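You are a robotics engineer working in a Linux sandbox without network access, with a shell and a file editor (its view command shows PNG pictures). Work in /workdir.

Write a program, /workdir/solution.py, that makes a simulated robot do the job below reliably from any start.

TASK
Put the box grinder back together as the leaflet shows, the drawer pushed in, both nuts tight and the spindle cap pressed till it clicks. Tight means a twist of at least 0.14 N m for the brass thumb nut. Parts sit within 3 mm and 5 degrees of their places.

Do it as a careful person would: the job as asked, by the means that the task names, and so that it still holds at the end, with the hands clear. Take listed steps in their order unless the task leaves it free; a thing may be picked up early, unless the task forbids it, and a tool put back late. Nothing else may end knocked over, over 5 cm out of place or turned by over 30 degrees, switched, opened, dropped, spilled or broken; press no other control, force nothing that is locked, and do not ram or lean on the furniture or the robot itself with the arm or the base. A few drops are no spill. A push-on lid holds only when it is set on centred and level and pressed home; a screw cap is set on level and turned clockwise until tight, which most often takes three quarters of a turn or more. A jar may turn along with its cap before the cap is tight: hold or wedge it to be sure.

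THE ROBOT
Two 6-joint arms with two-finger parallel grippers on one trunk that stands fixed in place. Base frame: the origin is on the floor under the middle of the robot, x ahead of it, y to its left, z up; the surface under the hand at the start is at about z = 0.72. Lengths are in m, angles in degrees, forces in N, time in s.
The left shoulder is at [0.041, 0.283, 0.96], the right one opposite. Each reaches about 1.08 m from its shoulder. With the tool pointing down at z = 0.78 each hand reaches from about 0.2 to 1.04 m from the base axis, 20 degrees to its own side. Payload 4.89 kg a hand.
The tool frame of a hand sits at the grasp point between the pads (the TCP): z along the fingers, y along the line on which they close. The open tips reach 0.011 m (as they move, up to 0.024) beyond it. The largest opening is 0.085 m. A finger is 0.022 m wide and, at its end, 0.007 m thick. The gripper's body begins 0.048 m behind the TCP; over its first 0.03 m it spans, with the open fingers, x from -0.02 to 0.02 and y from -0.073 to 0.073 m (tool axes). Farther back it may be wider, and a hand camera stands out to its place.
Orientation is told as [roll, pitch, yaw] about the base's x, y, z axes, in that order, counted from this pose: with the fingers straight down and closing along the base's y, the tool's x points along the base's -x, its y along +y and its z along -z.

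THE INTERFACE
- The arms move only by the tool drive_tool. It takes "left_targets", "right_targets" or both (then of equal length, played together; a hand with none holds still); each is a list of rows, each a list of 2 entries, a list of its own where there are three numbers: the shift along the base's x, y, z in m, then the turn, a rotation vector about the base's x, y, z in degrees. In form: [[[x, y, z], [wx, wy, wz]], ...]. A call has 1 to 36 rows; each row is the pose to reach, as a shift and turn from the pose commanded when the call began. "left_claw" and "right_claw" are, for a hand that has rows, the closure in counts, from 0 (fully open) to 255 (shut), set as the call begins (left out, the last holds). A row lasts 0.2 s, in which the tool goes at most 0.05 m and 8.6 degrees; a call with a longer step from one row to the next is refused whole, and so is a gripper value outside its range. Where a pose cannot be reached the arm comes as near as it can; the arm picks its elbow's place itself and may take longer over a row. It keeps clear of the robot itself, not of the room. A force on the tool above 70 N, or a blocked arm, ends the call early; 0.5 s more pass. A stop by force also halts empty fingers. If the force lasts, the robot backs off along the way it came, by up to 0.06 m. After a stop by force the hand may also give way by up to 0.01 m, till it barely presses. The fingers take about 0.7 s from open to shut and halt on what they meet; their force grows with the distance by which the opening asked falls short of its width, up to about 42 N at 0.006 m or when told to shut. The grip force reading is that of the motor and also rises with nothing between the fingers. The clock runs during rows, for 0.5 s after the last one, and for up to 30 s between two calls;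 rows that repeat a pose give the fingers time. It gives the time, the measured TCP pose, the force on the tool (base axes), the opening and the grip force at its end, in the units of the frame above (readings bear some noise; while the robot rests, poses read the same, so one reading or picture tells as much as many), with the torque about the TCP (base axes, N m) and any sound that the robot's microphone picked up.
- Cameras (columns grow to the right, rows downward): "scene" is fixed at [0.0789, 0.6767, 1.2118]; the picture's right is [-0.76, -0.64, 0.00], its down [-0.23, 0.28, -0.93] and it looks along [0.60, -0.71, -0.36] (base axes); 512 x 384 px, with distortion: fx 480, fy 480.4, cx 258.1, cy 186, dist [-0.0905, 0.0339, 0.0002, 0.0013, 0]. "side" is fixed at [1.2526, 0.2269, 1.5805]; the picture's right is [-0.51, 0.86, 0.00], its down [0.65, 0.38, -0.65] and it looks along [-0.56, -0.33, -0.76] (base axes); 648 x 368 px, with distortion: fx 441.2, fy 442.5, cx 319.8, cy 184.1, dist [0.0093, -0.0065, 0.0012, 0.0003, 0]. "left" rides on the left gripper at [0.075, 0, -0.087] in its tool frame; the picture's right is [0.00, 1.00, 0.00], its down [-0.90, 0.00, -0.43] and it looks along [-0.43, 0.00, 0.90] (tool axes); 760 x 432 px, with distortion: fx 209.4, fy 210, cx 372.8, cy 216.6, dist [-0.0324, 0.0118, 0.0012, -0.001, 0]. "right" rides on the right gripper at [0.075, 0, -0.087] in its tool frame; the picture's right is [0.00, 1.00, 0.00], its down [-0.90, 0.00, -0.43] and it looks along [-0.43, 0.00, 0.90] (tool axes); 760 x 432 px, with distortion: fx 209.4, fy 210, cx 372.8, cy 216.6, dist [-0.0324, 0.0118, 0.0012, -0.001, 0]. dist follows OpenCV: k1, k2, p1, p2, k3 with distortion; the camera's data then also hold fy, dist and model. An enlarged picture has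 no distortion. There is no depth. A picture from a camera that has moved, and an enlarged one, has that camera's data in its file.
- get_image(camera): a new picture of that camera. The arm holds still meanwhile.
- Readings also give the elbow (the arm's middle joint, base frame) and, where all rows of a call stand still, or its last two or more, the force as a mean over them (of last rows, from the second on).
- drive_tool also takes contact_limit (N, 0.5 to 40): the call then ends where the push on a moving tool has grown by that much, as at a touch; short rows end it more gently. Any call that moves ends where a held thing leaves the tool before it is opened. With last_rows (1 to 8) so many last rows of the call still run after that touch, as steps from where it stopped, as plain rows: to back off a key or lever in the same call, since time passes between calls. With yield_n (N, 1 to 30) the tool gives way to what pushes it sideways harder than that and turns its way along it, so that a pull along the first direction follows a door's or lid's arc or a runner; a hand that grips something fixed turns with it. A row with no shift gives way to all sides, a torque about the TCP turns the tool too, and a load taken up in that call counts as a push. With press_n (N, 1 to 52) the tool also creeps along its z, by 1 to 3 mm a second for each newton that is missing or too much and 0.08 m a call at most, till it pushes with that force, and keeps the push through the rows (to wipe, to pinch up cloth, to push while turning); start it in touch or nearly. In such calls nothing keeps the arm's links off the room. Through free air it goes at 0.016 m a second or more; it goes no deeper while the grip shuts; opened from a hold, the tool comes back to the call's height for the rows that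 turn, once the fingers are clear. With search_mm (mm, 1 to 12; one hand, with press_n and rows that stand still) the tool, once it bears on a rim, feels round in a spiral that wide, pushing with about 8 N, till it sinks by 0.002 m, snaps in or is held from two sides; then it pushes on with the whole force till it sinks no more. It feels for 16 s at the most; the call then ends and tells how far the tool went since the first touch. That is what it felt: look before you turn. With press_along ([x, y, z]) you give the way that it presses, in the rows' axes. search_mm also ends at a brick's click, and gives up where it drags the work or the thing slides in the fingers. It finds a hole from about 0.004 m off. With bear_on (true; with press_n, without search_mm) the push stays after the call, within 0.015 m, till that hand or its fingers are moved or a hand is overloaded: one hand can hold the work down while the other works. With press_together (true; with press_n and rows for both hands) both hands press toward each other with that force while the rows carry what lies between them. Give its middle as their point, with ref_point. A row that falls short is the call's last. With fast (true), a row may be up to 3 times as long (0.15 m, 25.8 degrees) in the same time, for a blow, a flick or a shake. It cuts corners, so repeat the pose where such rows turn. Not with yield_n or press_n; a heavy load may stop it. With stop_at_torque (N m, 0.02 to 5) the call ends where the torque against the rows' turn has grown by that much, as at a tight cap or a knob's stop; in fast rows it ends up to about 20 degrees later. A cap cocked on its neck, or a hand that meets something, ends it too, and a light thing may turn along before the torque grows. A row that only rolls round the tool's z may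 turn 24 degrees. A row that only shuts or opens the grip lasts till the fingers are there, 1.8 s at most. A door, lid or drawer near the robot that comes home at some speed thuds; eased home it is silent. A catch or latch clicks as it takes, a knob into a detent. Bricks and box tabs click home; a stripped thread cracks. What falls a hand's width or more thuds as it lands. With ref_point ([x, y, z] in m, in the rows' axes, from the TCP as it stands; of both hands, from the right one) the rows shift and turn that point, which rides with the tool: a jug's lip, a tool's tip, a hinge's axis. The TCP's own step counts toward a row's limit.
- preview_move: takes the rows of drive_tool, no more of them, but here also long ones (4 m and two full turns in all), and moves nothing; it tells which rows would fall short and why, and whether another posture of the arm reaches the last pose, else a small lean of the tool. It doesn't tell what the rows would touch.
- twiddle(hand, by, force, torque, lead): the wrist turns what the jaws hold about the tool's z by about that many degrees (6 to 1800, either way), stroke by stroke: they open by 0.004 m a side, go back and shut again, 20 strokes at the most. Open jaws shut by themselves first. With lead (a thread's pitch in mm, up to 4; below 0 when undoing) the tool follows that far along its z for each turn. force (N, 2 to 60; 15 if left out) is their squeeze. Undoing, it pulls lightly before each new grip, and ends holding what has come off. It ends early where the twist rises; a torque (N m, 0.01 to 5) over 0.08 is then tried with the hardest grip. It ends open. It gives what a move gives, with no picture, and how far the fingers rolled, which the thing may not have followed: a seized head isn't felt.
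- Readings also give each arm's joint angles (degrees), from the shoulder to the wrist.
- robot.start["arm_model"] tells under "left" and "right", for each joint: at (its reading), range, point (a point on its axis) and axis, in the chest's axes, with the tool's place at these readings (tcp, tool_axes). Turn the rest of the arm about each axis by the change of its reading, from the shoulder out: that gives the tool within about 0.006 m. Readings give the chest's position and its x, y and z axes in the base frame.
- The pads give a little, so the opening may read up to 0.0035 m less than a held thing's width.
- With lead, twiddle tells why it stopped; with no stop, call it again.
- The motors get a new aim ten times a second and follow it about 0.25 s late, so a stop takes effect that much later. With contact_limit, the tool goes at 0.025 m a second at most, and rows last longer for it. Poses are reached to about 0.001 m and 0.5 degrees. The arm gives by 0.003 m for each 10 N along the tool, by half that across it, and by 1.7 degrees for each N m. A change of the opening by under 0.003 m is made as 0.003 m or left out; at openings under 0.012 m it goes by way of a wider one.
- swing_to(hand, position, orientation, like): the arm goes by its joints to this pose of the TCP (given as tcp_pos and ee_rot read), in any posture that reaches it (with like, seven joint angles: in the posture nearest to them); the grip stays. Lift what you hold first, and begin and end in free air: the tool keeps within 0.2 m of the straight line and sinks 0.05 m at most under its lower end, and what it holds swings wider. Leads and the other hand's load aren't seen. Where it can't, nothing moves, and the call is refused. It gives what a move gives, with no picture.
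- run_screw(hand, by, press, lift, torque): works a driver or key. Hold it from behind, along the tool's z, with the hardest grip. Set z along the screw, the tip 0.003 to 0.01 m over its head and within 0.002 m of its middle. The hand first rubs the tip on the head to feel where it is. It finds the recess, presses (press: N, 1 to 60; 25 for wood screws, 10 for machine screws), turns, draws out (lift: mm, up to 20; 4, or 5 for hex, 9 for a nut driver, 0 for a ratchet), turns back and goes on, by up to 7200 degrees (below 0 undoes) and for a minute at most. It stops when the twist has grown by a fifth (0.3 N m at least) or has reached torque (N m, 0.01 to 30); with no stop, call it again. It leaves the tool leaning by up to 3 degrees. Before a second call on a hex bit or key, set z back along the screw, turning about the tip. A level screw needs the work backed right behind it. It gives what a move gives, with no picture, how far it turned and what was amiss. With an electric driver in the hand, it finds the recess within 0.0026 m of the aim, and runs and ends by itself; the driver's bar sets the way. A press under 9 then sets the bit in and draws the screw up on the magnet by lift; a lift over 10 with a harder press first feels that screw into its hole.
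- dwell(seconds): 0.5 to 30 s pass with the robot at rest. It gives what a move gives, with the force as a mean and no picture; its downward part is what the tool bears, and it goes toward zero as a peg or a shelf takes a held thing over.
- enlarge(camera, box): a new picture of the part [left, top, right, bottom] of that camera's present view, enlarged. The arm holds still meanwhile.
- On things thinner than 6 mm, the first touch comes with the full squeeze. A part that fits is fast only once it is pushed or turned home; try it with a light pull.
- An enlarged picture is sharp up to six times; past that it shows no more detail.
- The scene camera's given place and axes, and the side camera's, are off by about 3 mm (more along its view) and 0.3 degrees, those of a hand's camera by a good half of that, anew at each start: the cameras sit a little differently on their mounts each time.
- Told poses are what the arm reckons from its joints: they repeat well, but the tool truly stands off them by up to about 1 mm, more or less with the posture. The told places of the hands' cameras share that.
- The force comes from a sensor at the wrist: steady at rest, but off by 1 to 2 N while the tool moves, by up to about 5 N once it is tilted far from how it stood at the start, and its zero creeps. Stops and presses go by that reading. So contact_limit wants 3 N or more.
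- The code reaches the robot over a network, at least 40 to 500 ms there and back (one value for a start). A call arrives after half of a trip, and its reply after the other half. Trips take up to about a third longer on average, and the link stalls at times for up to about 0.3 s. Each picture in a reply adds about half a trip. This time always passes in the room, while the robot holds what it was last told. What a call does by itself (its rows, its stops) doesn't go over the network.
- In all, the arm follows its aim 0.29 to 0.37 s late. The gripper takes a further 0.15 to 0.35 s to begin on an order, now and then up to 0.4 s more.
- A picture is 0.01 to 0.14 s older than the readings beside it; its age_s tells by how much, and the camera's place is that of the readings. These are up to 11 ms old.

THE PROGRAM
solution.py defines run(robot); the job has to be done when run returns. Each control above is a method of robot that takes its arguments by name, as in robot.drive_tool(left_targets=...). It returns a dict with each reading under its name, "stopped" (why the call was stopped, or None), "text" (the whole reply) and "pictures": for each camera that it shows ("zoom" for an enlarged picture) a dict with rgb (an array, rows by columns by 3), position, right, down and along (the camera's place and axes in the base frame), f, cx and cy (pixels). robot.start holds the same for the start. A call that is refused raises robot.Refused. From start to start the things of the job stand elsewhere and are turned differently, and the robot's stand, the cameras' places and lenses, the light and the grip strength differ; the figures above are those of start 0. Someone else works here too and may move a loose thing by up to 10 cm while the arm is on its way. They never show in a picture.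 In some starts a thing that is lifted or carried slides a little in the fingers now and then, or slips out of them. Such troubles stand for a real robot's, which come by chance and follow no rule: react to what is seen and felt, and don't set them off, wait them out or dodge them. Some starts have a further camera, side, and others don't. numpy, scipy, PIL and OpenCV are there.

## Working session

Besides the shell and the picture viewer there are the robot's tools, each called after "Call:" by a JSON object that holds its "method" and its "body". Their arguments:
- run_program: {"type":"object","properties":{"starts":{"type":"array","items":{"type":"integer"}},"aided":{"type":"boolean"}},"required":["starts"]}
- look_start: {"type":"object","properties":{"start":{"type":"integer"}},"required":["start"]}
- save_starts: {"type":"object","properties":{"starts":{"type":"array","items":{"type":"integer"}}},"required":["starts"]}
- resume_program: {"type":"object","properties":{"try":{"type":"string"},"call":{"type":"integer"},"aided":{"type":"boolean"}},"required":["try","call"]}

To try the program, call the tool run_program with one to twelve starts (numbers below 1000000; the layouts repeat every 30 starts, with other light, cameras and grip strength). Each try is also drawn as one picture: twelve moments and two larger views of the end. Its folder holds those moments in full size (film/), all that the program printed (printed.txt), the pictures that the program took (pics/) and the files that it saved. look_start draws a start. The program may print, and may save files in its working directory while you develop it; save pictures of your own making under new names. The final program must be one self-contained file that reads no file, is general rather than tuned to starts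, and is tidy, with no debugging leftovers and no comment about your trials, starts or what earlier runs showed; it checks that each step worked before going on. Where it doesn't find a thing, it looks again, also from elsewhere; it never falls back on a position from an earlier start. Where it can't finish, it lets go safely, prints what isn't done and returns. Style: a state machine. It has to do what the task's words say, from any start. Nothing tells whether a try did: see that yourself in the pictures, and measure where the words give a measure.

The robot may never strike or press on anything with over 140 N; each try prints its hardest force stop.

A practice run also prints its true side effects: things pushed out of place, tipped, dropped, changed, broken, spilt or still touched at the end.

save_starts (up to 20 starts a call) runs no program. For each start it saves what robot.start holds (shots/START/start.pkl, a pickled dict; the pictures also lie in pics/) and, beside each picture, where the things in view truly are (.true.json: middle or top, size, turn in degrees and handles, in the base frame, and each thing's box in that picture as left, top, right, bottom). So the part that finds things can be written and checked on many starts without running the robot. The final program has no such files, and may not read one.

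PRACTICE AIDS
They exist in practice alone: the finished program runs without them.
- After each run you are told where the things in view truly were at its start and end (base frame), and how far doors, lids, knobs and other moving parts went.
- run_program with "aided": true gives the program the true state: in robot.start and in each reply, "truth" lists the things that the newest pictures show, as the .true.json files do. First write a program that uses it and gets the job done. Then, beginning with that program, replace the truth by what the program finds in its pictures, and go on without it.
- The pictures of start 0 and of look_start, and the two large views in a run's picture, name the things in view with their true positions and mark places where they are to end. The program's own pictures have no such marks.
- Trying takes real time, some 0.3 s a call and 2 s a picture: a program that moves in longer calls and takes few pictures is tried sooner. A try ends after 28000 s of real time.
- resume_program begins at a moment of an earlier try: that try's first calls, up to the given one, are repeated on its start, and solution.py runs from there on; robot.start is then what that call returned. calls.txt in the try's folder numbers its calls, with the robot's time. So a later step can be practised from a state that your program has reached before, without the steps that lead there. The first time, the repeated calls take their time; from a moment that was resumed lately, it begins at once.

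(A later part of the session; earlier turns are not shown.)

```bash
cd /workdir && for s in 31 33; do echo == $s; grep -v "cand " runs/018_start$s/log.txt | sed -n '/## choose/,$p' | sed 's/  */ /g;s/\[ /[/g' | cut -c1-330; done
```

```text
== 31
[68s c33 v20] ## choose 
[77s c38 v22] search drawer 0.83 (666.2 36.2 727.1 y-11.1 t9.3)
[77s c38 v22] ## pick drawer
[77s c38 v22] pick left 0 c0.0 lean 0 tilt 9 (666.2 36.2 727.1 y-11.1 t9.3)
[82s c40 v23] refit drawer True 0.82 d[-0.23 0.64 -0.31] r[0.23 0.17 0.07]
[89s c45 v24] grip drawer [0.79, 0.79] d[-0.8 -0.07 -0.13] r[-0.03 -0.46 0.41] w70.7
[89s c45 v24] ## carry drawer
[89s c45 v24] place seat (0.0 -56.7 12.0 y0.0 t0.0) c0.0
[97s c48 v25] refit box True 0.93 d[0.02 -0.08 -0.38] r[0.11 -0.1 -0.06]
[100s c49 v25] ## insert drawer
[100s c50 v26] refit box False 0.0 d[0. 0. 0.] r[0. 0. 0.]
[100s c51 v27] grip drawer [0.62, 0.83] d[2.94 -0.14 3.03] r[0.19 5.67 -0.12] w70.7
[102s c52 v27] before d[0.78 -0.21 0.1 ] r[-0.01 -0.04 -0.12]
[108s c53 v27] short drawer 0.25 d[-0.35 0.3 -0.51] r[0.2 0.03 -0.13] [0.1 1.2 -2. ]
[112s c56 v27] ## fasten drawer
[121s c60 v27] drive_tool {'contact_limit': 3} | stopped in row 7 (left hand): touch
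[121s c60 v27] pushed d[0.07 0.42 -0.15] r[-0.01 -0.01 0.05] [0. 1.5 0.2]
[125s c63 v27] ## verify drawer
[125s c64 v28] refit box True 0.87 d[-0.26 -0.78 0. ] r[-0.27 0.18 -0.27]
[125s c65 v29] refit drawer True 0.91 d[0.19 0.88 0.2 ] r[0.34 -0.02 0.21]
[125s c65 v29] placed drawer (-0.1 -21.6 10.0 y0.2 t0.3)
[125s c65 v29] ## choose drawer
[132s c69 v31] search ring 1.04 (698.8 228.6 728.4 y69.6 t0.1)
[132s c69 v31] ## pick ring
[132s c69 v31] pick left 0 c0.0 lean 0 tilt 0 (698.8 228.6 728.4 y69.6 t0.1)
[137s c71 v32] refit ring True 0.99 d[-0.33 0.52 -0.2 ] r[0.15 -0.08 -0.02]
[143s c76 v33] grip ring [0.87, 0.87] d[-0.25 0.11 0.13] r[-0.09 -0.5 0.2 ] w39.9
[143s c76 v33] ## carry ring
[143s c76 v33] place seat (0.0 0.0 67.0 y180.0 t0.0) c0.0
[147s c78 v34] refit box True 0.92 d[0.65 0.19 0.04] r[-0.13 -0.33 0.27]
[149s c79 v34] ## insert ring
[149s c80 v35] refit box True 0.85 d[-0.07 -0.13 0.07] r[0.02 0. 0.08]
[149s c81 v36] grip ring [0.87, 0.88] d[0.07 -0.03 -0. ] r[0.03 0.17 -0.25] w39.9
[151s c82 v36] before d[-0.08 0.45 -0.08] r[0.19 -0.17 0.13]
[153s c83 v36] drive_tool {'contact_limit': 4} | stopped in row 7 (left hand): touch
[153s c83 v36] short ring 10.02 d[0.05 0.56 10.02] r[0.09 -0.16 0.13] [0.7 -0.1 -0.5]
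[161s c84 v36] drive_tool {'press_n': 8, 'search_mm': 3} | the left tool went since the first touch: [0.0001, 0.0002, -0.005] / stopped in row 2 (left hand): it sank and bears again, or is held from two sides
[161s c84 v36] short ring 3.72 d[0.66 0.38 3.72] r[0.29 -0.19 0.13] [0.74 0.92 7.12]
[161s c84 v36] !! Trouble the ring does not go in
[161s c84 v36] ## recover ring
[161s c84 v36] ## give_up ring
[161s c84 v36] ## finish ring
[165s c85 v36] real 335
== 33
[75s c35 v20] ## choose 
[75s c35 v20] ## pick box
[75s c35 v20] pick right 0 c0.0 lean 0 tilt 0 (690.2 -12.9 729.5 y77.5 t0.1)
[78s c37 v21] refit box True 0.94 d[-0.28 -0.25 0.74] r[0.09 -0.07 0.03]
[85s c42 v22] grip box [0.92, 0.92] d[-0.24 -0.05 -0.06] r[0.04 -0.09 0. ] w56.0
[85s c42 v22] ## carry box
[85s c42 v22] place rest (695.1 16.6 729.5 y17.5 t0.0) c1.5
[89s c43 v22] ## set_down box
[89s c44 v23] grip box [0.91, 0.91] d[-0.08 0.02 -0.06] r[-0.03 -0.1 -0.02] w56.0
[92s c46 v23] drive_tool {'contact_limit': 3} | stopped in row 5 (right hand): touch
[95s c49 v24] refit box True 0.94 d[0.2 0.25 0.39] r[0.34 -0.05 0. ]
[95s c49 v24] ## choose box
[100s c53 v26] search drawer 0.97 (613.4 -145.5 727.8 y-90.8 t11.2)
[100s c53 v26] ## pick drawer
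[100s c53 v26] pick right 0 c0.0 lean 0 tilt 11 (613.4 -145.5 727.8 y-90.8 t11.2)
[103s c55 v27] refit drawer True 0.83 d[-0.33 -0.24 0.34] r[0.04 -0.14 0.05]
[110s c60 v28] grip drawer [0.75, 0.75] d[-0.97 -0.04 -0.15] r[0.17 -1. -0.14] w70.9
[110s c60 v28] ## carry drawer
[110s c60 v28] place seat (0.0 -56.7 12.0 y0.0 t0.0) c0.0
[116s c62 v29] refit box True 0.95 d[-0.22 0.91 -0.24] r[0.09 0.18 0.02]
[119s c63 v29] ## insert drawer
[119s c64 v30] refit box False 0.0 d[0. 0. 0.] r[0. 0. 0.]
[119s c65 v31] grip drawer [0.79, 0.79] d[0.27 -0.14 -0. ] r[0.25 0.18 0.11] w70.9
[121s c66 v31] before d[-0.53 0.27 0.65] r[0.13 -0.2 -0.09]
[127s c67 v31] short drawer -0.63 d[-0.24 0.59 0.03] r[0.07 -0.01 0. ] [0.6 0. -0.8]
[132s c70 v31] ## fasten drawer
[141s c74 v31] drive_tool {'contact_limit': 3} | stopped in row 7 (right hand): touch
[141s c74 v31] pushed d[0.8 -1.13 0.55] r[-0.06 -0.03 0.07] [0.6 -1.1 0. ]
[145s c77 v31] ## verify drawer
[145s c78 v32] refit box True 0.86 d[-0.23 0.47 0.23] r[0.43 -0.08 -0.08]
[145s c79 v33] refit drawer True 0.77 d[0.39 -0.93 0.01] r[0.03 0.06 0.06]
[145s c79 v33] placed drawer (0.1 -21.7 9.8 y0.1 t0.1)
[145s c79 v33] ## choose drawer
[155s c84 v35] search ring 1.07 (614.8 132.7 726.9 y44.8 t19.3)
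[155s c84 v35] ## pick ring
[155s c84 v35] pick right 0 c0.0 lean 0 tilt 19 (614.8 132.7 726.9 y44.8 t19.3)
[164s c87 v36] refit ring True 0.97 d[1.19 0.51 0.9 ] r[0.32 -0.22 0.23]
[171s c92 v37] grip ring [0.89, 0.89] d[-0.07 0.08 -0.01] r[-0.06 -0.16 0.14] w40.1
[171s c92 v37] ## carry ring
[171s c92 v37] place seat (0.0 0.0 67.0 y0.0 t0.0) c0.0
[175s c94 v38] refit box True 0.9 d[0.46 -0.61 0.29] r[-0.13 -0.03 0.18]
[176s c95 v38] ## insert ring
[176s c96 v39] refit box True 0.89 d[-0.09 -0.16 -0.08] r[-0.01 0.02 0.01]
[176s c97 v40] grip ring [0.87, 0.87] d[0.05 0.04 -0.05] r[0.03 0.01 -0.07] w40.1
[178s c98 v40] before d[0.43 0.06 0.14] r[-0.08 -0.02 -0.21]
[181s c99 v40] drive_tool {'contact_limit': 4} | stopped in row 12 (right hand): touch
[181s c99 v40] short ring 0.14 d[0.62 0.26 0.14] r[-0.08 -0.02 -0.21] [0.2 0.4 0.3]
[184s c101 v40] ## fasten ring
[184s c101 v40] ## verify ring
[184s c102 v41] refit box True 0.9 d[0.18 0.12 -0.11] r[-0.05 0.04 0.02]
[184s c103 v42] refit ring True 0.97 d[-0.4 -0.18 0.03] r[0.12 -0.13 0.04]
[184s c103 v42] placed ring (0.2 0.0 67.2 y-0.2 t0.2)
[184s c103 v42] ## choose ring
[200s c109 v44] search spindle 1.11 (944.7 24.0 719.2 y5.7 t0.2)
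[200s c109 v44] ## pick spindle
[200s c109 v44] pick left 3 c0.4 lean 15 tilt 15 (944.6 24.0 719.4 y-21.8 t0.1)
[205s c111 v45] refit spindle True 0.85 d[0.74 -0.99 -0.02] r[-0.1 -0.18 0.13]
[211s c116 v46] grip spindle [0.79, 0.71] d[0.32 0.04 -0.05] r[0.24 0.27 -0.4 ] w12.7
[211s c116 v46] ## carry spindle
[211s c116 v46] place seat (0.0 0.0 58.0 y-45.0 t0.0) c0.0
[214s c118 v47] refit box True 0.87 d[-0.78 -0.48 -0.3 ] r[-0.09 0.06 -0.06]
[216s c119 v47] ## insert spindle
[216s c120 v48] refit box True 0.89 d[-0.1 -0.24 -0.12] r[-0.01 0.02 0.1 ]
[216s c121 v49] grip spindle [0.81, 0.77] d[-0.01 -0.03 0.03] r[0.02 -0.08 -0.14] w12.7
[218s c122 v49] before d[0.55 -0. -0.12] r[-0.03 -0.02 0.2 ]
[222s c123 v49] short spindle -0.12 d[0.35 -0.21 -0.12] r[-0.12 0.02 0.18] [-0.6 -0.5 -0.1]
[225s c125 v49] ## fasten spindle
[225s c125 v49] ## verify spindle
[225s c126 v50] refit box True 0.85 d[-0.13 -0.29 -0.34] r[-0.21 0.04 -0.03]
[225s c127 v51] refit spindle True 0.83 d[0.22 0.2 -0.15] r[-0.06 -0.5 0.09]
[225s c127 v51] placed spindle (0.5 -0.2 57.7 y-44.7 t0.5)
[225s c127 v51] ## choose spindle
[231s c131 v53] search hopper 1.15 (825.5 274.7 729.0 y180.0 t0.0)
[231s c131 v53] ## pick hopper
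[231s c131 v53] pick left 0 c0.0 lean 0 tilt 0 (825.5 274.7 729.0 y-0.0 t0.0)
[234s c133 v54] refit hopper True 0.9 d[0.21 -0.18 0.07] r[0.09 0.03 0.07]
[240s c138 v55] grip hopper [0.93, 0.93] d[0.22 -0.08 -0.01] r[-0.05 0.11 -0. ] w16.7
[240s c138 v55] ## carry hopper
[240s c138 v55] place seat (0.0 0.0 77.0 y45.0 t0.0) c0.0
[244s c140 v56] refit box True 0.91 d[0.37 0.77 0.11] r[-0.06 -0.07 -0.19]
[247s c141 v56] ## insert hopper
[247s c142 v57] refit box True 0.94 d[-0.02 -0.41 -0.01] r[0.02 -0. 0.06]
[247s c143 v58] grip hopper [0.92, 0.92] d[0.17 -0.02 0.01] r[0.05 0.11 0.08] w16.7
[249s c144 v58] before d[0.61 -0.26 0.11] r[-0.23 -0.19 -0.12]
[255s c145 v58] drive_tool {'contact_limit': 4} | stopped in row 24 (left hand): touch
[255s c145 v58] short hopper 10.51 d[0.33 -0.22 10.51] r[-0.28 -0.06 -0.12] [0.4 -0.3 0.7]
[258s c146 v58] drive_tool {'press_n': 8, 'search_mm': 3} | the left tool went since the first touch: [-0.0011, -0.0001, -0.01] / stopped in row 2 (left hand): it sank and bears again, or is held from two sides
[258s c146 v58] short hopper 0.51 d[-0.43 -0.7 0.51] r[-0.06 -0.51 -0.22] [0.41 -0.18 5.32]
[261s c148 v58] ## fasten hopper
[261s c148 v58] ## verify hopper
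[261s c149 v59] refit box True 0.92 d[0.08 -0.33 0.01] r[-0.06 -0.07 0.08]
[261s c150 v60] refit hopper True 0.93 d[0.09 0.22 0.1 ] r[-0.04 0.2 0.08]
[261s c150 v60] placed hopper (-0.5 -0.4 77.6 y44.9 t0.3)
[261s c150 v60] ## choose hopper
[270s c155 v62] search first nut 0.94 (721.4 -336.7 720.5 y0.0 t1.2)
[270s c155 v62] ## pick first nut
[270s c155 v62] pick right 0 c0.0 lean 0 tilt 0 (721.4 -336.6 720.5 y-6.0 t0.1)
[274s c157 v63] refit first nut True 0.89 d[-0.17 -0.45 0.24] r[0.05 -0.59 0.02]
[280s c162 v64] grip first nut [0.86, 0.91] d[-1.22 -0.03 1.56] r[0.65 -1.36 0.02] w21.7
[280s c162 v64] ## carry first nut
[280s c162 v64] place seat (-48.0 -48.0 80.0 y0.0 t0.0) c0.0
[285s c164 v65] refit box True 0.85 d[0.87 1.19 0.25] r[0.25 -0.15 0. ]
[287s c165 v65] ## insert first nut
[287s c166 v66] refit box True 0.82 d[0.23 -0.18 0.14] r[0.02 -0. -0.02]
[287s c167 v67] grip first nut [0.91, 0.91] d[-0.01 0.05 0.06] r[-0.02 0.1 -0. ] w21.7
[290s c168 v67] before d[-0.1 -0.13 -0.21] r[-0.12 0.01 -0.14]
[292s c169 v67] drive_tool {'contact_limit': 4} | stopped in row 9 (right hand): touch
[292s c169 v67] short first nut 6.29 d[-0.19 -0.32 6.29] r[-0.15 0.11 -0.14] [0.4 0.3 -1.2]
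[292s c169 v67] ## fasten first nut
[356s c170 v67] twiddle {'hand': 'right', 'by': 1080, 'force': 20, 'torque': 0.25, 'lead': 1.0} | fingers rolled: 1050.0 / strokes: 7
[356s c170 v67] nut (-50.4 -48.7 84.1 y-149.4 t2.6) 0.0336 [-0.65 -0.37 -0.31]
[420s c171 v67] twiddle {'hand': 'right', 'by': 1080, 'force': 20, 'torque': 0.25, 'lead': 1.0} | fingers rolled: 900.0 / strokes: 6
[420s c171 v67] nut (-50.8 -48.4 82.0 y-149.4 t2.5) 0.0325 [-0.09 0.29 -0.36]
[455s c172 v67] twiddle {'hand': 'right', 'by': 1080, 'force': 20, 'torque': 0.25, 'lead': 1.0} | fingers rolled: 227.0 / strokes: 4 / stopped: the twist at the wrist rose to the torque asked for
[455s c172 v67] nut (-49.6 -47.4 80.9 y26.2 t1.1) 0.0325 [-0.62 -0.28 -0.55]
[458s c174 v67] ## verify first nut
[458s c175 v68] refit box True 0.83 d[-1.11 -0.18 -0.01] r[0.19 -0.03 -0.48]
[458s c176 v69] refit first nut True 0.87 d[0.19 0.42 0.5 ] r[0.26 -0.14 -0. ]
[458s c176 v69] placed first nut (-47.7 -47.7 80.5 y-0.0 t0.3)
[458s c176 v69] ## choose first nut
[464s c180 v71] search second nut 0.98 (808.2 -322.8 720.0 y0.0 t1.0)
[464s c180 v71] ## pick second nut
[464s c180 v71] pick right 0 c0.0 lean 0 tilt 0 (808.1 -322.7 720.1 y-2.5 t0.1)
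[467s c182 v72] refit second nut True 0.88 d[-0.06 -0.57 0.37] r[-0.07 -0.63 0. ]
[474s c187 v73] grip second nut [0.89, 0.89] d[-0.12 0.1 0.31] r[-0.22 -0.57 -0.01] w22.0
[474s c187 v73] ## carry second nut
[474s c187 v73] place seat (48.0 48.0 80.0 y15.0 t0.0) c0.0
[477s c189 v74] refit box True 0.81 d[0.26 -0. 0.2 ] r[-0.06 -0.04 -0.15]
[481s c190 v74] ## insert second nut
[481s c191 v75] refit box True 0.96 d[-0.1 0.01 -0.12] r[0.01 0.01 0.04]
[481s c192 v76] grip second nut [0.91, 0.89] d[-0.26 0.05 0.23] r[-0.19 -0.3 -0.01] w22.0
[483s c193 v76] before d[0.87 0.03 0.08] r[0.13 -0.37 -0.1 ]
[486s c194 v76] drive_tool {'contact_limit': 4} | stopped in row 11 (right hand): touch
[486s c194 v76] short second nut 6.37 d[0.36 0.17 6.38] r[-0.17 -0.08 -0.1 ] [0.1 0.1 0.1]
[486s c194 v76] ## fasten second nut
[551s c195 v76] twiddle {'hand': 'right', 'by': 1080, 'force': 20, 'torque': 0.25, 'lead': 1.0} | fingers rolled: 1060.0 / strokes: 7
[551s c195 v76] nut (47.3 46.3 84.0 y-145.1 t1.5) 0.0329 [-0.33 -0.16 -0.75]
[613s c196 v76] twiddle {'hand': 'right', 'by': 1080, 'force': 20, 'torque': 0.25, 'lead': 1.0} | fingers rolled: 900.0 / strokes: 6
[613s c196 v76] nut (47.7 47.1 82.0 y-144.9 t1.4) 0.0336 [0.44 -0.37 -1.12]
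[647s c197 v76] twiddle {'hand': 'right', 'by': 1080, 'force': 20, 'torque': 0.25, 'lead': 1.0} | fingers rolled: 201.0 / strokes: 4 / stopped: the twist at the wrist rose to the torque asked for
[647s c197 v76] nut (49.8 47.7 82.0 y-13.9 t0.2) 0.0325 [0.01 -0.52 -1.22]
[650s c199 v76] ## verify second nut
[650s c200 v77] refit box True 0.96 d[0.68 0.17 -0.11] r[-0.22 0.02 -0.3 ]
[650s c201 v78] refit second nut True 0.9 d[0.56 -0.18 0.23] r[-0.06 -0.39 -0.01]
[650s c201 v78] placed second nut (48.5 47.7 80.2 y15.0 t0.4)
[650s c201 v78] ## choose second nut
[652s c204 v80] refit box True 0.88 d[-0.06 0.03 -0.01] r[0.04 0.03 -0.01]
[655s c207 v82] refit box True 0.85 d[0.12 -0.57 0.01] r[-0.04 -0.11 0.01]
[655s c207 v82] square [0.64, 0.79, 0.79, 0.78, 0.78, 0.78, 0.44, 0.49, 0.61] (0.6 0.5 57.9 y-17.7 t0.2)
[663s c211 v84] search crank 0.95 (921.3 -150.3 729.9 y-111.5 t0.3)
[663s c211 v84] ## pick crank
[663s c211 v84] pick right 0 c0.0 lean 0 tilt 0 (921.3 -150.3 729.9 y-111.5 t0.3)
[672s c214 v85] refit crank True 0.93 d[-0.46 -0.56 0.1 ] r[0.14 0.14 -0.03]
[678s c219 v86] grip crank [0.94, 0.94] d[-0.73 0.07 0.28] r[-0.21 -0.58 -0.37] w18.1
[678s c219 v86] ## carry crank
[678s c219 v86] place seat (0.4 0.8 120.0 y-17.7 t0.0) c0.0
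[684s c221 v87] refit box True 0.85 d[0.32 0.61 0.08] r[0.13 0.01 0.1 ]
[686s c222 v87] ## insert crank
[686s c223 v88] refit box True 0.79 d[-0.42 -0.34 0.05] r[-0.01 0.03 -0.03]
[686s c224 v89] grip crank [0.95, 0.95] d[-0.11 -0.03 0.24] r[0.04 -0.18 0.12] w18.1
[688s c225 v89] before d[0.21 -0.03 -0.47] r[0.09 0.06 -0.02]
[693s c226 v89] drive_tool {'contact_limit': 4} | stopped in row 23 (right hand): touch
[693s c226 v89] short crank 1.63 d[-0.16 -0.28 1.63] r[0.08 -0.04 0.08] [0.2 -0.2 0.1]
[700s c227 v89] drive_tool {'press_n': 8, 'search_mm': 3} | the right tool went since the first touch: [0.0003, 0.0011, 0.0] / stopped in row 2 (right hand): it sank and bears again, or is held from two sides
[700s c227 v89] short crank 1.72 d[0.28 0.6 1.73] r[-0.62 -0.13 0.48] [-0.84 0.04 6.67]
[700s c227 v89] !! Trouble the crank does not go in
[700s c227 v89] ## recover crank
[700s c227 v89] ## give_up crank
[700s c227 v89] ## finish crank
[703s c228 v89] real 2085
```

```bash
cd /workdir && wc -l src/* && cat src/a_geom.py src/b_models.py
```

```text
  308 src/a_geom.py
  162 src/b_models.py
  175 src/c_vision.py
  169 src/d_arm.py
  157 src/e_world.py
  186 src/f_find.py
  209 src/g_look.py
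  273 src/h_plan.py
  233 src/i_job.py
 1872 total
import collections
import enum
import functools
import itertools
import operator

import cv2
import numpy as np
from scipy.spatial import cKDTree
from scipy.spatial.transform import Rotation

MM = 1e-3
X, Y, Z = np.eye(3)
first = operator.itemgetter(0)


# ---------------------------------------------------------------- poses (4 x 4 matrices)

def unit(v):
    v = np.asarray(v, float)
    return v / np.maximum(np.linalg.norm(v, axis=-1, keepdims=True), 1e-12)


def turn(vector):
    """Rotation matrix of a rotation vector in degrees."""
    return cv2.Rodrigues(np.radians(np.asarray(vector, float)))[0]


def turn_of(R):
    """Rotation vector, in degrees, of a rotation matrix."""
    return np.degrees(Rotation.from_matrix(R[:3, :3]).as_rotvec())


def turn_between(a, b):
    """The shortest rotation that takes direction a to direction b."""
    axis = np.cross(a, b)
    if np.linalg.norm(axis) < 1e-9:
        return np.eye(3) if a @ b > 0 else turn(180 * unit(np.cross(a, [.6, .7, .1])))
    return turn(unit(axis) * angle(a, b))


def turn_size(A, B):
    """The angle between two poses."""
    return float(np.degrees(np.arccos(np.clip(((A[:3, :3] * B[:3, :3]).sum() - 1) / 2, -1, 1))))


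def angle(a, b):
    return float(np.degrees(np.arctan2(np.linalg.norm(np.cross(a, b)), np.dot(a, b))))


def heading(v):
    return float(np.degrees(np.arctan2(v[1], v[0])))


def wrap(a, period=360):
    return (a + period / 2) % period - period / 2


def pose(p=(0, 0, 0), R=None):
    T = np.eye(4)
    T[:3, 3] = p
    if R is not None:
        T[:3, :3] = R
    return T


def inv(T):
    return pose(-T[:3, :3].T @ T[:3, 3], T[:3, :3].T)


def apply(T, points):
    return np.asarray(points, float) @ T[:3, :3].T + T[:3, 3]


def shifted(T, shift):
    return pose(T[:3, 3] + shift, T[:3, :3])


def turned(T, R, pivot):
    return pose(pivot + R @ (T[:3, 3] - pivot), R @ T[:3, :3])


def mean_pose(poses):
    mean = np.mean(poses, axis=0)
    u, _, vt = np.linalg.svd(mean[:3, :3])
    return pose(mean[:3, 3], u @ vt)


def camera_pose(data):
    return mean_pose([pose(data['position'], np.stack([data['right'], data['down'], data['along']], axis=1))])


# ---------------------------------------------------------------- solid shapes

class Shape:
    """A rigid body of blocks and turned pieces. It is described in mm and answers in m."""

    def __init__(self, spacing=2.0):
        self.spacing = spacing
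        self.blocks, self.block_stuff = [], []      # corners lo, hi
        self.bands, self.band_stuff = [], []        # cone surfaces: origin, axis, r0, h0, r1, h1, gap
        self.turned = []                            # origin, axis, profile
        self.lines = []                             # points, tangents, outward directions

    def _steps(self, length):
        n = max(2, int(round(length / self.spacing)))
        return (np.arange(n) + .5) / n

    def line(self, a, b, out=(0, 0, 1)):
        a, b = np.array(a, float), np.array(b, float)
        s = self._steps(np.linalg.norm(b - a))[:, None]
        self.lines.append(np.hstack([(a + s * (b - a)) * MM, 0 * s + unit(b - a), 0 * s + unit(out)]))
        return self

    def circle(self, at, r, axis=Z, out=(0, 1), gap=0):
        e1, e2 = self._across(axis)
        a = 2 * np.pi * self._steps(max(2 * np.pi * r, 10 * self.spacing))[:, None]
        a = a[np.abs(np.cos(a[:, 0])) <= np.cos(np.radians(gap))]
        radial = np.cos(a) * e1 + np.sin(a) * e2
        self.lines.append(np.hstack([(np.array(at) + r * radial) * MM, np.cross(axis, radial),
                                     unit(out[0] * radial + out[1] * axis)]))
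        return self

    def rectangle(self, x0, x1, y0, y1, z, up=1):
        corners = [(x0, y0, z), (x1, y0, z), (x1, y1, z), (x0, y1, z)]
        for i in range(4):
            self.line(corners[i - 1], corners[i], (0, 0, up))
        return self

    def block(self, stuff, x0, x1, y0, y1, z0, z1, edges=True):
        ends = np.sort([[x0, y0, z0], [x1, y1, z1]], axis=0).astype(float)
        self.blocks.append(ends * MM)
        self.block_stuff.append(stuff)
        if edges:
            for k, (i, j) in itertools.product(range(3), itertools.product((0, 1), repeat=2)):
                a, out = ends[0].copy(), np.zeros(3)
                for axis, side in (((k + 1) % 3, i), ((k + 2) % 3, j)):
                    out[axis] = 2 * side - 1
                    a[axis] = ends[side, axis]
                b = a.copy()
                b[k] = ends[1, k]
                self.line(a, b, out)
        return self

    def lathe(self, stuff, profile, at=(0, 0, 0), axis=Z, gap=0, smooth=()):
        """Turn a profile of (radius, height), running out along the bottom and back in along the top.
        gap cuts two opposite sectors out; smooth lists the corners that show no edge."""
        profile, at = np.array(profile, float), np.array(at, float)
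        self.turned.append((at * MM, axis, profile * MM))
        step = np.roll(profile, -1, 0) - profile
        normal = unit(step[:, ::-1] * [1, -1])
        for i, (r, h) in enumerate(profile):
            r1, h1 = profile[(i + 1) % len(profile)]
            if r > 0 or r1 > 0:
                self.bands.append([*(at * MM), *axis, r * MM, h * MM, r1 * MM, h1 * MM, np.cos(np.radians(gap))])
                self.band_stuff.append(stuff)
            if r > 0 and i not in smooth:
                self.circle(at + h * axis, r, axis, normal[i] + normal[i - 1], gap)
            for a in (gap, -gap, 180 + gap, 180 - gap) if gap else ():
                radial = turn(a * axis) @ self._across(axis)[0]
                self.line(at + r * radial + h * axis, at + r1 * radial + h1 * axis,
                          normal[i, 0] * radial + normal[i, 1] * axis)
        return self

    def rod(self, stuff, r, h0, h1, at=(0, 0, 0), axis=Z):
        return self.lathe(stuff, [(0, h0), (r, h0), (r, h1), (0, h1)], at, axis)

    @staticmethod
    def _across(axis):
        e1 = X if abs(axis[0]) < .9 else Y
        return e1, np.cross(axis, e1)

    def done(self):
        self.blocks = np.array(self.blocks).reshape(-1, 2, 3)
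        self.bands = np.array(self.bands).reshape(-1, 11)
        self.lines = np.vstack(self.lines) if self.lines else np.zeros((0, 9))
        self.stuff = np.array(self.block_stuff + self.band_stuff)
        hull = [np.array(list(itertools.product(*b.T))) for b in self.blocks]
        a = np.radians(np.arange(0, 360, 15))[:, None]
        for at, axis, profile in self.turned:
            e1, e2 = self._across(axis)
            hull += [at + h * axis + r * (np.cos(a) * e1 + np.sin(a) * e2) for r, h in profile if r > 0]
        self.hull = np.vstack(hull)
        self.middle = (self.hull.min(0) + self.hull.max(0)) / 2
        self.radius = np.linalg.norm(self.hull - self.middle, axis=1).max()
        return self

    def skin(self):
        """Points all over the surface, a few mm apart."""
        step = max(2 * MM, self.radius / 16)
        lo, hi = self.hull.min(0), self.hull.max(0)
        grid = np.stack(np.meshgrid(*[np.linspace(a, b, int((b - a) / step) + 2) for a, b in zip(lo, hi)]), -1).reshape(-1, 3)
        grid = grid[np.abs(self.distance(grid)) < step / 2]
        d = self.distance(grid)
        slope = unit(np.stack([self.distance(grid + 1e-5 * e) - d for e in (X, Y, Z)], axis=1))
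        return np.vstack([grid - d[:, None] * slope, self.lines[::2, :3], self.hull[::3]])

    def cast(self, start, way):
        """For rays (start, unit way): the distance to each surface of the shape, inf where it is missed."""
        start, way = start[:, None], way[:, None]
        found = []
        with np.errstate(all='ignore'):
            if len(self.blocks):
                a, b = (self.blocks[:, 0] - start) / way, (self.blocks[:, 1] - start) / way
                near, far = np.minimum(a, b).max(2), np.maximum(a, b).min(2)
                found.append(np.where((far > near) & (far > 0), np.maximum(near, 0), np.inf))
            if len(self.bands):
                axis, (r0, h0, r1, h1, gap) = self.bands[:, 3:6], self.bands[:, 6:].T
                o = start - self.bands[:, :3]
                oh, wh = (o * axis).sum(2), (way * axis).sum(2)
                oo, ow, ww = (o * o).sum(2) - oh * oh, (o * way).sum(2) - oh * wh, 1 - wh * wh
                flat = np.abs(h1 - h0) < 1e-7
                slope = (r1 - r0) / np.where(flat, 1, h1 - h0)
                ro, rw = r0 + slope * (oh - h0), slope * wh
                a, b = ww - rw * rw, ow - ro * rw
                root = np.sqrt(b * b - a * (oo - ro * ro))
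                best = np.full(oh.shape, np.inf)
                for sign in (-1, 1):
                    t = np.where(flat, (h0 - oh) / wh, (sign * root - b) / a)
                    r = np.sqrt(np.abs(oo + 2 * ow * t + ww * t * t))
                    s = np.where(flat, (r - r0) / (r1 - r0), (oh + wh * t - h0) / (h1 - h0))
                    hit = (t > 0) & (s >= 0) & (s <= 1) & ((gap == 1) | (np.abs(o[..., 0] + way[..., 0] * t) <= gap * r))
                    best = np.where(hit, np.minimum(best, t), best)
                found.append(best)
        return np.hstack(found)

    def hides(self, points, eye):
        """Which of these points lie behind the shape as seen from the eye."""
        way = eye - points
        length = np.linalg.norm(way, axis=1)
        way /= length[:, None]
        near = np.linalg.norm(np.cross(self.middle - points, way), axis=1) < self.radius
        hidden = np.zeros(len(points), bool)
        if near.any():
            hidden[near] = self.cast(points[near], way[near]).min(1) < length[near]
        return hidden

    def face(self, eye, n=16):
        """Points spread evenly over what an eye sees of the shape, and what each is made of."""
        ahead = unit(self.middle - eye)
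        e1 = unit(np.cross(ahead, [.53, .31, .79]))
        a, b = (np.mgrid[:n, :n].reshape(2, -1, 1) * 2 + 1 - n) / n * self.radius
        way = unit(self.middle + a * e1 + b * np.cross(ahead, e1) - eye)
        depth = self.cast(eye + 0 * way, way)
        hit = np.isfinite(depth.min(1))
        return eye + way[hit] * depth[hit].min(1, keepdims=True), self.stuff[depth[hit].argmin(1)]

    def bulk(self):
        """How many points face() gives, on average."""
        return np.mean([len(self.face(self.middle + unit(way) * .3, 32)[0]) for way in (Z, X + Z, Y + Z)]) / 4

    def outline(self, eye):
        """The lines along which the round surfaces turn away from the eye."""
        found = []
        for band in self.bands:
            at, axis, (r0, h0, r1, h1, gap) = band[:3], band[3:6], band[6:]
            length = np.hypot(r1 - r0, h1 - h0)
            if h1 - h0 < 1e-7 or length < .6 * self.spacing * MM:
                continue
            nr, nh = (h1 - h0) / length, (r0 - r1) / length
            height = (eye - at) @ axis
            e1 = eye - at - height * axis
            off = np.linalg.norm(e1)
            reach = nr * r0 + nh * (h0 - height)
            if abs(reach) >= nr * off:
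                continue
            e1, c = e1 / off, reach / (nr * off)
            e2 = np.array([axis[1] * e1[2] - axis[2] * e1[1], axis[2] * e1[0] - axis[0] * e1[2],
                           axis[0] * e1[1] - axis[1] * e1[0]])
            s = self._steps(length / MM)[:, None]
            for sign in (-1, 1):
                radial = c * e1 + sign * np.sqrt(1 - c * c) * e2
                if gap == 1 or abs(radial[0]) <= gap:
                    step = (r1 - r0) * radial + (h1 - h0) * axis
                    found.append(np.hstack([at + r0 * radial + h0 * axis + s * step, 0 * s + step / length,
                                            0 * s + nr * radial + nh * axis]))
        return found

    def edges(self, eye, most=None):
        """Points and tangents of the edges that an eye (in the shape's frame) sees."""
        lines = np.vstack([self.lines] + self.outline(eye))
        if most and len(lines) > most:
            lines = lines[np.linspace(0, len(lines) - 1, most).astype(int)]
        way = unit(eye - lines[:, :3])
        seen = ~self.hides(lines[:, :3] + .15 * MM * lines[:, 6:] + .5 * MM * way, eye)
        seen &= np.abs((way * lines[:, 3:6]).sum(1)) < .97
        return lines[seen, :3], lines[seen, 3:6]

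    def distance(self, points):
        """Signed distance of points to the shape."""
        best = np.full(len(points), np.inf)
        for lo, hi in self.blocks:
            d = np.maximum(lo - points, points - hi)
            best = np.minimum(best, np.linalg.norm(np.maximum(d, 0), axis=1) + np.minimum(d.max(1), 0))
        for at, axis, profile in self.turned:
            h = (points - at) @ axis
            q = np.stack([np.linalg.norm(points - at - h[:, None] * axis, axis=1), h], 1)[:, None] - profile
            step = np.roll(profile, -1, 0) - profile
            s = np.clip((q * step).sum(2) / (step * step).sum(1), 0, 1)
            gap = np.linalg.norm(q - s[..., None] * step, axis=2)
            gap[:, (profile[:, 0] == 0) & (step[:, 0] == 0)] = np.inf
            with np.errstate(all='ignore'):
                along = q[..., 1] / step[:, 1]
                crossings = ((q[..., 1] >= 0) != (q[..., 1] >= step[:, 1])) & (along * step[:, 0] > q[..., 0])
            best = np.minimum(best, gap.min(1) * np.where(crossings.sum(1) % 2, -1, 1))
        return best


# ---------------------------------------------------------------- the parts of the grinder

WALNUT, PINE, BLACK, STEEL, WHITE, GREEN, BRASS, GREY, BLUE = range(9)

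# mean and spread of each material's log(red / green), log(green / blue) and log(green), against the work board's
COLOURS = np.array([[.36, .24, -.15, .05, .06, .35], [.18, .30, .18, .05, .07, .40], [.01, -.01, -.70, .06, .06, .25],
                    [.03, .04, .15, .06, .07, .45], [.01, .03, .65, .05, .06, .25], [-.58, .06, -.3, .22, .09, .50],
                    [.27, .85, -.05, .10, .24, .70], [.00, .00, -.03, .05, .06, .25], [-.28, -.15, -.1, .09, .07, .40]],
                   np.float32)

BOX_FLOOR, BOX_TOP, BOSS_TOP, STUD_TOP = 9.8, 67.0, 76.9, 93.0      # heights above the box's foot, mm
STUD = 48.0                                                         # the studs stand at +-(STUD, STUD)


def box_shape():
    s = Shape(3).block(WALNUT, -61.7, 61.7, -61.7, 61.7, 0, BOX_FLOOR).block(WALNUT, -61.7, 61.7, -61.7, 61.7, 57, BOX_TOP)
    s.block(WALNUT, -36.3, 36.3, 36, 51.7, BOX_FLOOR, 57, edges=False).line((-51.7, 51.7, BOX_FLOOR), (51.7, 51.7, BOX_FLOOR))
    s.spacing = 2
    for k in (-1, 1):
        s.block(WALNUT, 36.3 * k, 51.7 * k, -51.7, 51.7, BOX_FLOOR, 57, edges=False)
        corners = [(51.7 * k, 51.7), (51.7 * k, -51.7), (36.3 * k, -51.7), (36.3 * k, 0)]
        for a, b in itertools.pairwise(corners):
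            s.line((*a, BOX_FLOOR), (*b, BOX_FLOOR))
            s.line((*a, BOX_FLOOR), (*a, 57), (k * np.sign(abs(a[0]) - 44), np.sign(a[1]), 0))
        s.rod(BLACK, 7.9, BOX_TOP, BOSS_TOP, (k * STUD, k * STUD, 0))
        s.lathe(STEEL, [(0, BOSS_TOP), (3, BOSS_TOP), (3, STUD_TOP - 1), (0, STUD_TOP)], (k * STUD, k * STUD, 0), smooth=(2,))
        s.rectangle(-8.8, 8.8, 6.2 * k, 11.8 * k, BOX_TOP)
    s.circle((0, 0, BOX_TOP), 3.15)
    return s.lathe(BLACK, [(20.55, BOX_TOP), (27.85, BOX_TOP), (27.85, BOSS_TOP), (20.55, BOSS_TOP)], gap=15.3).done()


def drawer_shape():
    s = Shape(2.5).block(PINE, -41.7, 41.7, -38.7, -31, 0, 44.2)
    for x0, x1, y0, y1, z1 in ((-35, 35, -31, 55, 4), (-35, -30.5, -31, 55, 39), (30.5, 35, -31, 55, 39),
                               (-35, 35, 50.2, 55, 39), (-35, 35, -31, -26, 39)):
        s.block(PINE, x0, x1, y0, y1, 0, z1, edges=False)
    s.rectangle(-35, 35, -31, 54.9, 39).rectangle(-30.5, 30.5, -26, 50.2, 39)
    s.rectangle(-30.3, 30.3, -25.8, 50, 4.2).rectangle(-35.1, 35.1, -31, 55.1, .3)
    for k in (-1, 1):
        s.line((35 * k, 55, 0), (35 * k, 55, 39), (k, 1, 0))
    s.spacing = 1.5
    return s.lathe(WALNUT, [(0, 38.7), (4, 38.7), (4, 46.4), (7.9, 46.4), (7.9, 56), (6, 57.8), (0, 57.8)], (0, 0, 23.5), -Y).done()


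def ring_shape():
    s = Shape(2).lathe(WHITE, [(12.9, 0), (20, 0), (20, 19.6), (12.9, 19.6)])
    s.spacing = 1
    return s.block(WHITE, 19.3, 26, -4.65, 4.65, 0, 8.9).block(WHITE, -19.3, -26, -4.65, 4.65, 0, 8.9).done()


def spindle_shape():
    s = Shape(1.5).rod(STEEL, 2.5, 0, 9).lathe(WHITE, [(0, 9), (12.1, 9), (12.1, 11.7), (6.5, 28), (0, 28)], smooth=(2,))
    s.lathe(STEEL, [(0, 28), (6.5, 28), (6.5, 49.8), (3.9, 49.8), (3.9, 62), (0, 62)])
    return s.block(STEEL, -2.82, 2.82, -2.82, 2.82, 62, 77).rod(STEEL, 2.35, 77, 86.5).done()


def hopper_shape():
    s = Shape(2.5).lathe(GREEN, [(20.3, 0), (24.2, 0), (24.2, 9), (37.5, 37.4), (34.35, 37.4), (20.3, 9)])
    for k in (-1, 1):
        s.block(GREEN, 22.7 * k, 78.4 * k, -8.9, 8.9, 0, 3.1).block(GREEN, 7 * k, 33.5 * k, -5, 5, 32, 37.4)
    s.spacing = 1.5
    s.circle((68, 0, 3.1), 3.45).circle((-68, 0, 3.1), 3.45)
    return s.lathe(BRASS, [(4.25, 32), (8.5, 32), (8.5, 43), (4.25, 43)]).done()


def nut_shape():
    return Shape(1.2).lathe(BRASS, [(3.3, 0), (6.8, 0), (6.8, 4), (10.9, 4), (10.9, 13.7), (3.3, 13.7)]).done()


def crank_shape():
    s = Shape(1.5).block(STEEL, -8.9, 8.9, -8.9, 8.9, 0, 13.6).block(STEEL, 8.9, 79.9, -5.9, 5.9, 0, 2.7)
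    s.rectangle(-3, 3, -3, 3, 13.6).rectangle(-3, 3, -3, 3, 0, up=-1)
    return s.lathe(PINE, [(0, 5.7), (11, 5.7), (11, 27.8), (8, 30.8), (0, 30.8)], (72, 0, 0)).done()


def cap_shape():
    profile = [(2.6, 0), (9, 0), (9, 9.4), (8.4, 12.5), (4.5, 15.4), (0, 16.2), (0, 9), (2.4, 9)]
    return Shape(1.2).lathe(BLACK, profile, smooth=(4, 7)).done()


def doorway_shape():
    """Just those edges of the box that show where its opening is."""
    s = Shape(1.5).block(WALNUT, -36, 36, -50, 0, 0, 1, edges=False)
    for x in (-36.2, 36.2):
        s.line((x, -51.8, BOX_FLOOR + 3), (x, -51.8, 50), -Y).line((x, -48, BOX_FLOOR + .1), (x, -20, BOX_FLOOR + .1))
    return s.done()


def square_shape():
    """The top of the spindle, with its square."""
    return Shape(.5).block(STEEL, -2.82, 2.82, -2.82, 2.82, 62, 77).rod(STEEL, 2.35, 77, 86.5).done()


def stand_shape():
    return Shape(1.5).lathe(PINE, [(2.9, 0), (16, 0), (16, 10), (2.9, 10)]).done()


def board_shape():
    return Shape(6).block(GREY, -150, 150, -310, 310, -9, 0, edges=False).rectangle(-146.5, 146.5, -306.5, 306.5, 0).done()


def leaflet_shape():
    s = Shape(4).block(WHITE, 0, 70, -210, 210, 0, 297, edges=False).block(WHITE, 0, 170, -210, 210, 0, 160, edges=False)
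    for a, b in itertools.pairwise([(0, -210, 297), (0, -210, 0), (0, 210, 0), (0, 210, 297)]):
        s.line(a, b, -X)
    return s.done()


SHAPES = dict(doorway=doorway_shape(), square=square_shape(), stand=stand_shape(), board=board_shape(), leaflet=leaflet_shape(),
              box=box_shape(), drawer=drawer_shape(), ring=ring_shape(), spindle=spindle_shape(),
              hopper=hopper_shape(), nut=nut_shape(), crank=crank_shape(), cap=cap_shape())

# the ways in which a part can lie: its direction that points up, and after how many degrees of turning it looks the same
RESTS = dict(box=[(Z, 180)], drawer=[(Z, 360)], hopper=[(Z, 180)], stand=[(Z, 0)],
             ring=[(Z, 180), (-Z, 180), (Y, 360)],
             spindle=[(Z, 0), (X - .13 * Z, 360)],
             nut=[(Z, 0), (-Z, 0), (X, 360), (X + Z, 360)],
             crank=[(Z, 360), (Y, 360), (-Y, 360), (.23 * X - Z, 360)],
             cap=[(Z, 0), (-Z, 0), (X, 360)])


# ---------------------------------------------------------------- the gripper, in the tool frame

OPEN = .0852
DOWN = np.diag([-1., 1., -1.])


def tip_reach(width):
    """How far the finger tips reach beyond the TCP at this opening."""
    return np.sqrt(.0575 ** 2 - (width / 2 - .0057) ** 2) - .033


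@functools.lru_cache(None)
def gripper_shape(width_mm, with_camera=True):
    h, t = width_mm / 2, tip_reach(width_mm * MM) / MM
    s = Shape()
    for k in (-1, 1):
        for x, y0, y1, z0, z1 in ((11, h, h + 7.3, t - 37.5, t), (7.5, h + 7.3, h + 13.5, t - 37.5, t - 7.5),
                                  (14, h, h + 15, t - 56, t - 37.5), (14, h + 15, h + 31, t - 58, t - 43),
                                  (14, h + 10, 44 + .69 * h, t - 72, t - 58), (14, 30, 63 + .24 * h, -95, t - 72),
                                  (20, 5, h + 14, -80, t - 56)):
            s.block(BLACK, -x, x, y0 * k, y1 * k, z0, z1, edges=False)
    s.block(BLACK, -20, 20, -38, 38, -100, -48, edges=False).block(BLACK, -30, 30, -38, 38, -100, -80, edges=False)
    if with_camera:
        s.block(BLACK, -38, 38, -38, 38, -205, -100, edges=False).block(BLACK, -56, -30, -20, 20, -140, -84, edges=False)
        s.block(BLACK, 38, 100, -18, 18, -126, -84, edges=False)
    return s.done()


def pads_shape(width):
    """The edges of the finger pads that the hand's own camera sees."""
    h, t = width / 2 / MM, tip_reach(width) / MM
    s = Shape(1.5)
    for k in (-1, 1):
        s.block(BLACK, -10, 10, (h + 1) * k, (h + 6) * k, t - 36, t - 4, edges=False)
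        for a, b in (((11, 6.77, -36), (11, 6.77, -6)), ((11, 1.66, -36), (11, 1.66, -6)), ((11, 2.1, -37.05), (11, 6.3, -37.05)),
                     ((11, 2.2, -2.87), (11, 6.3, -2.87)), ((-11, .15, -36), (-11, .15, -7)), ((-5, .15, .53), (5, .15, .53)),
                     ((-11, .2, -36.95), (-11, 1.6, -36.95))):
            s.line(*((np.array([a, b]) + [-.35, h, t]) * [1, k, 1]), X)
    return s.done()
```

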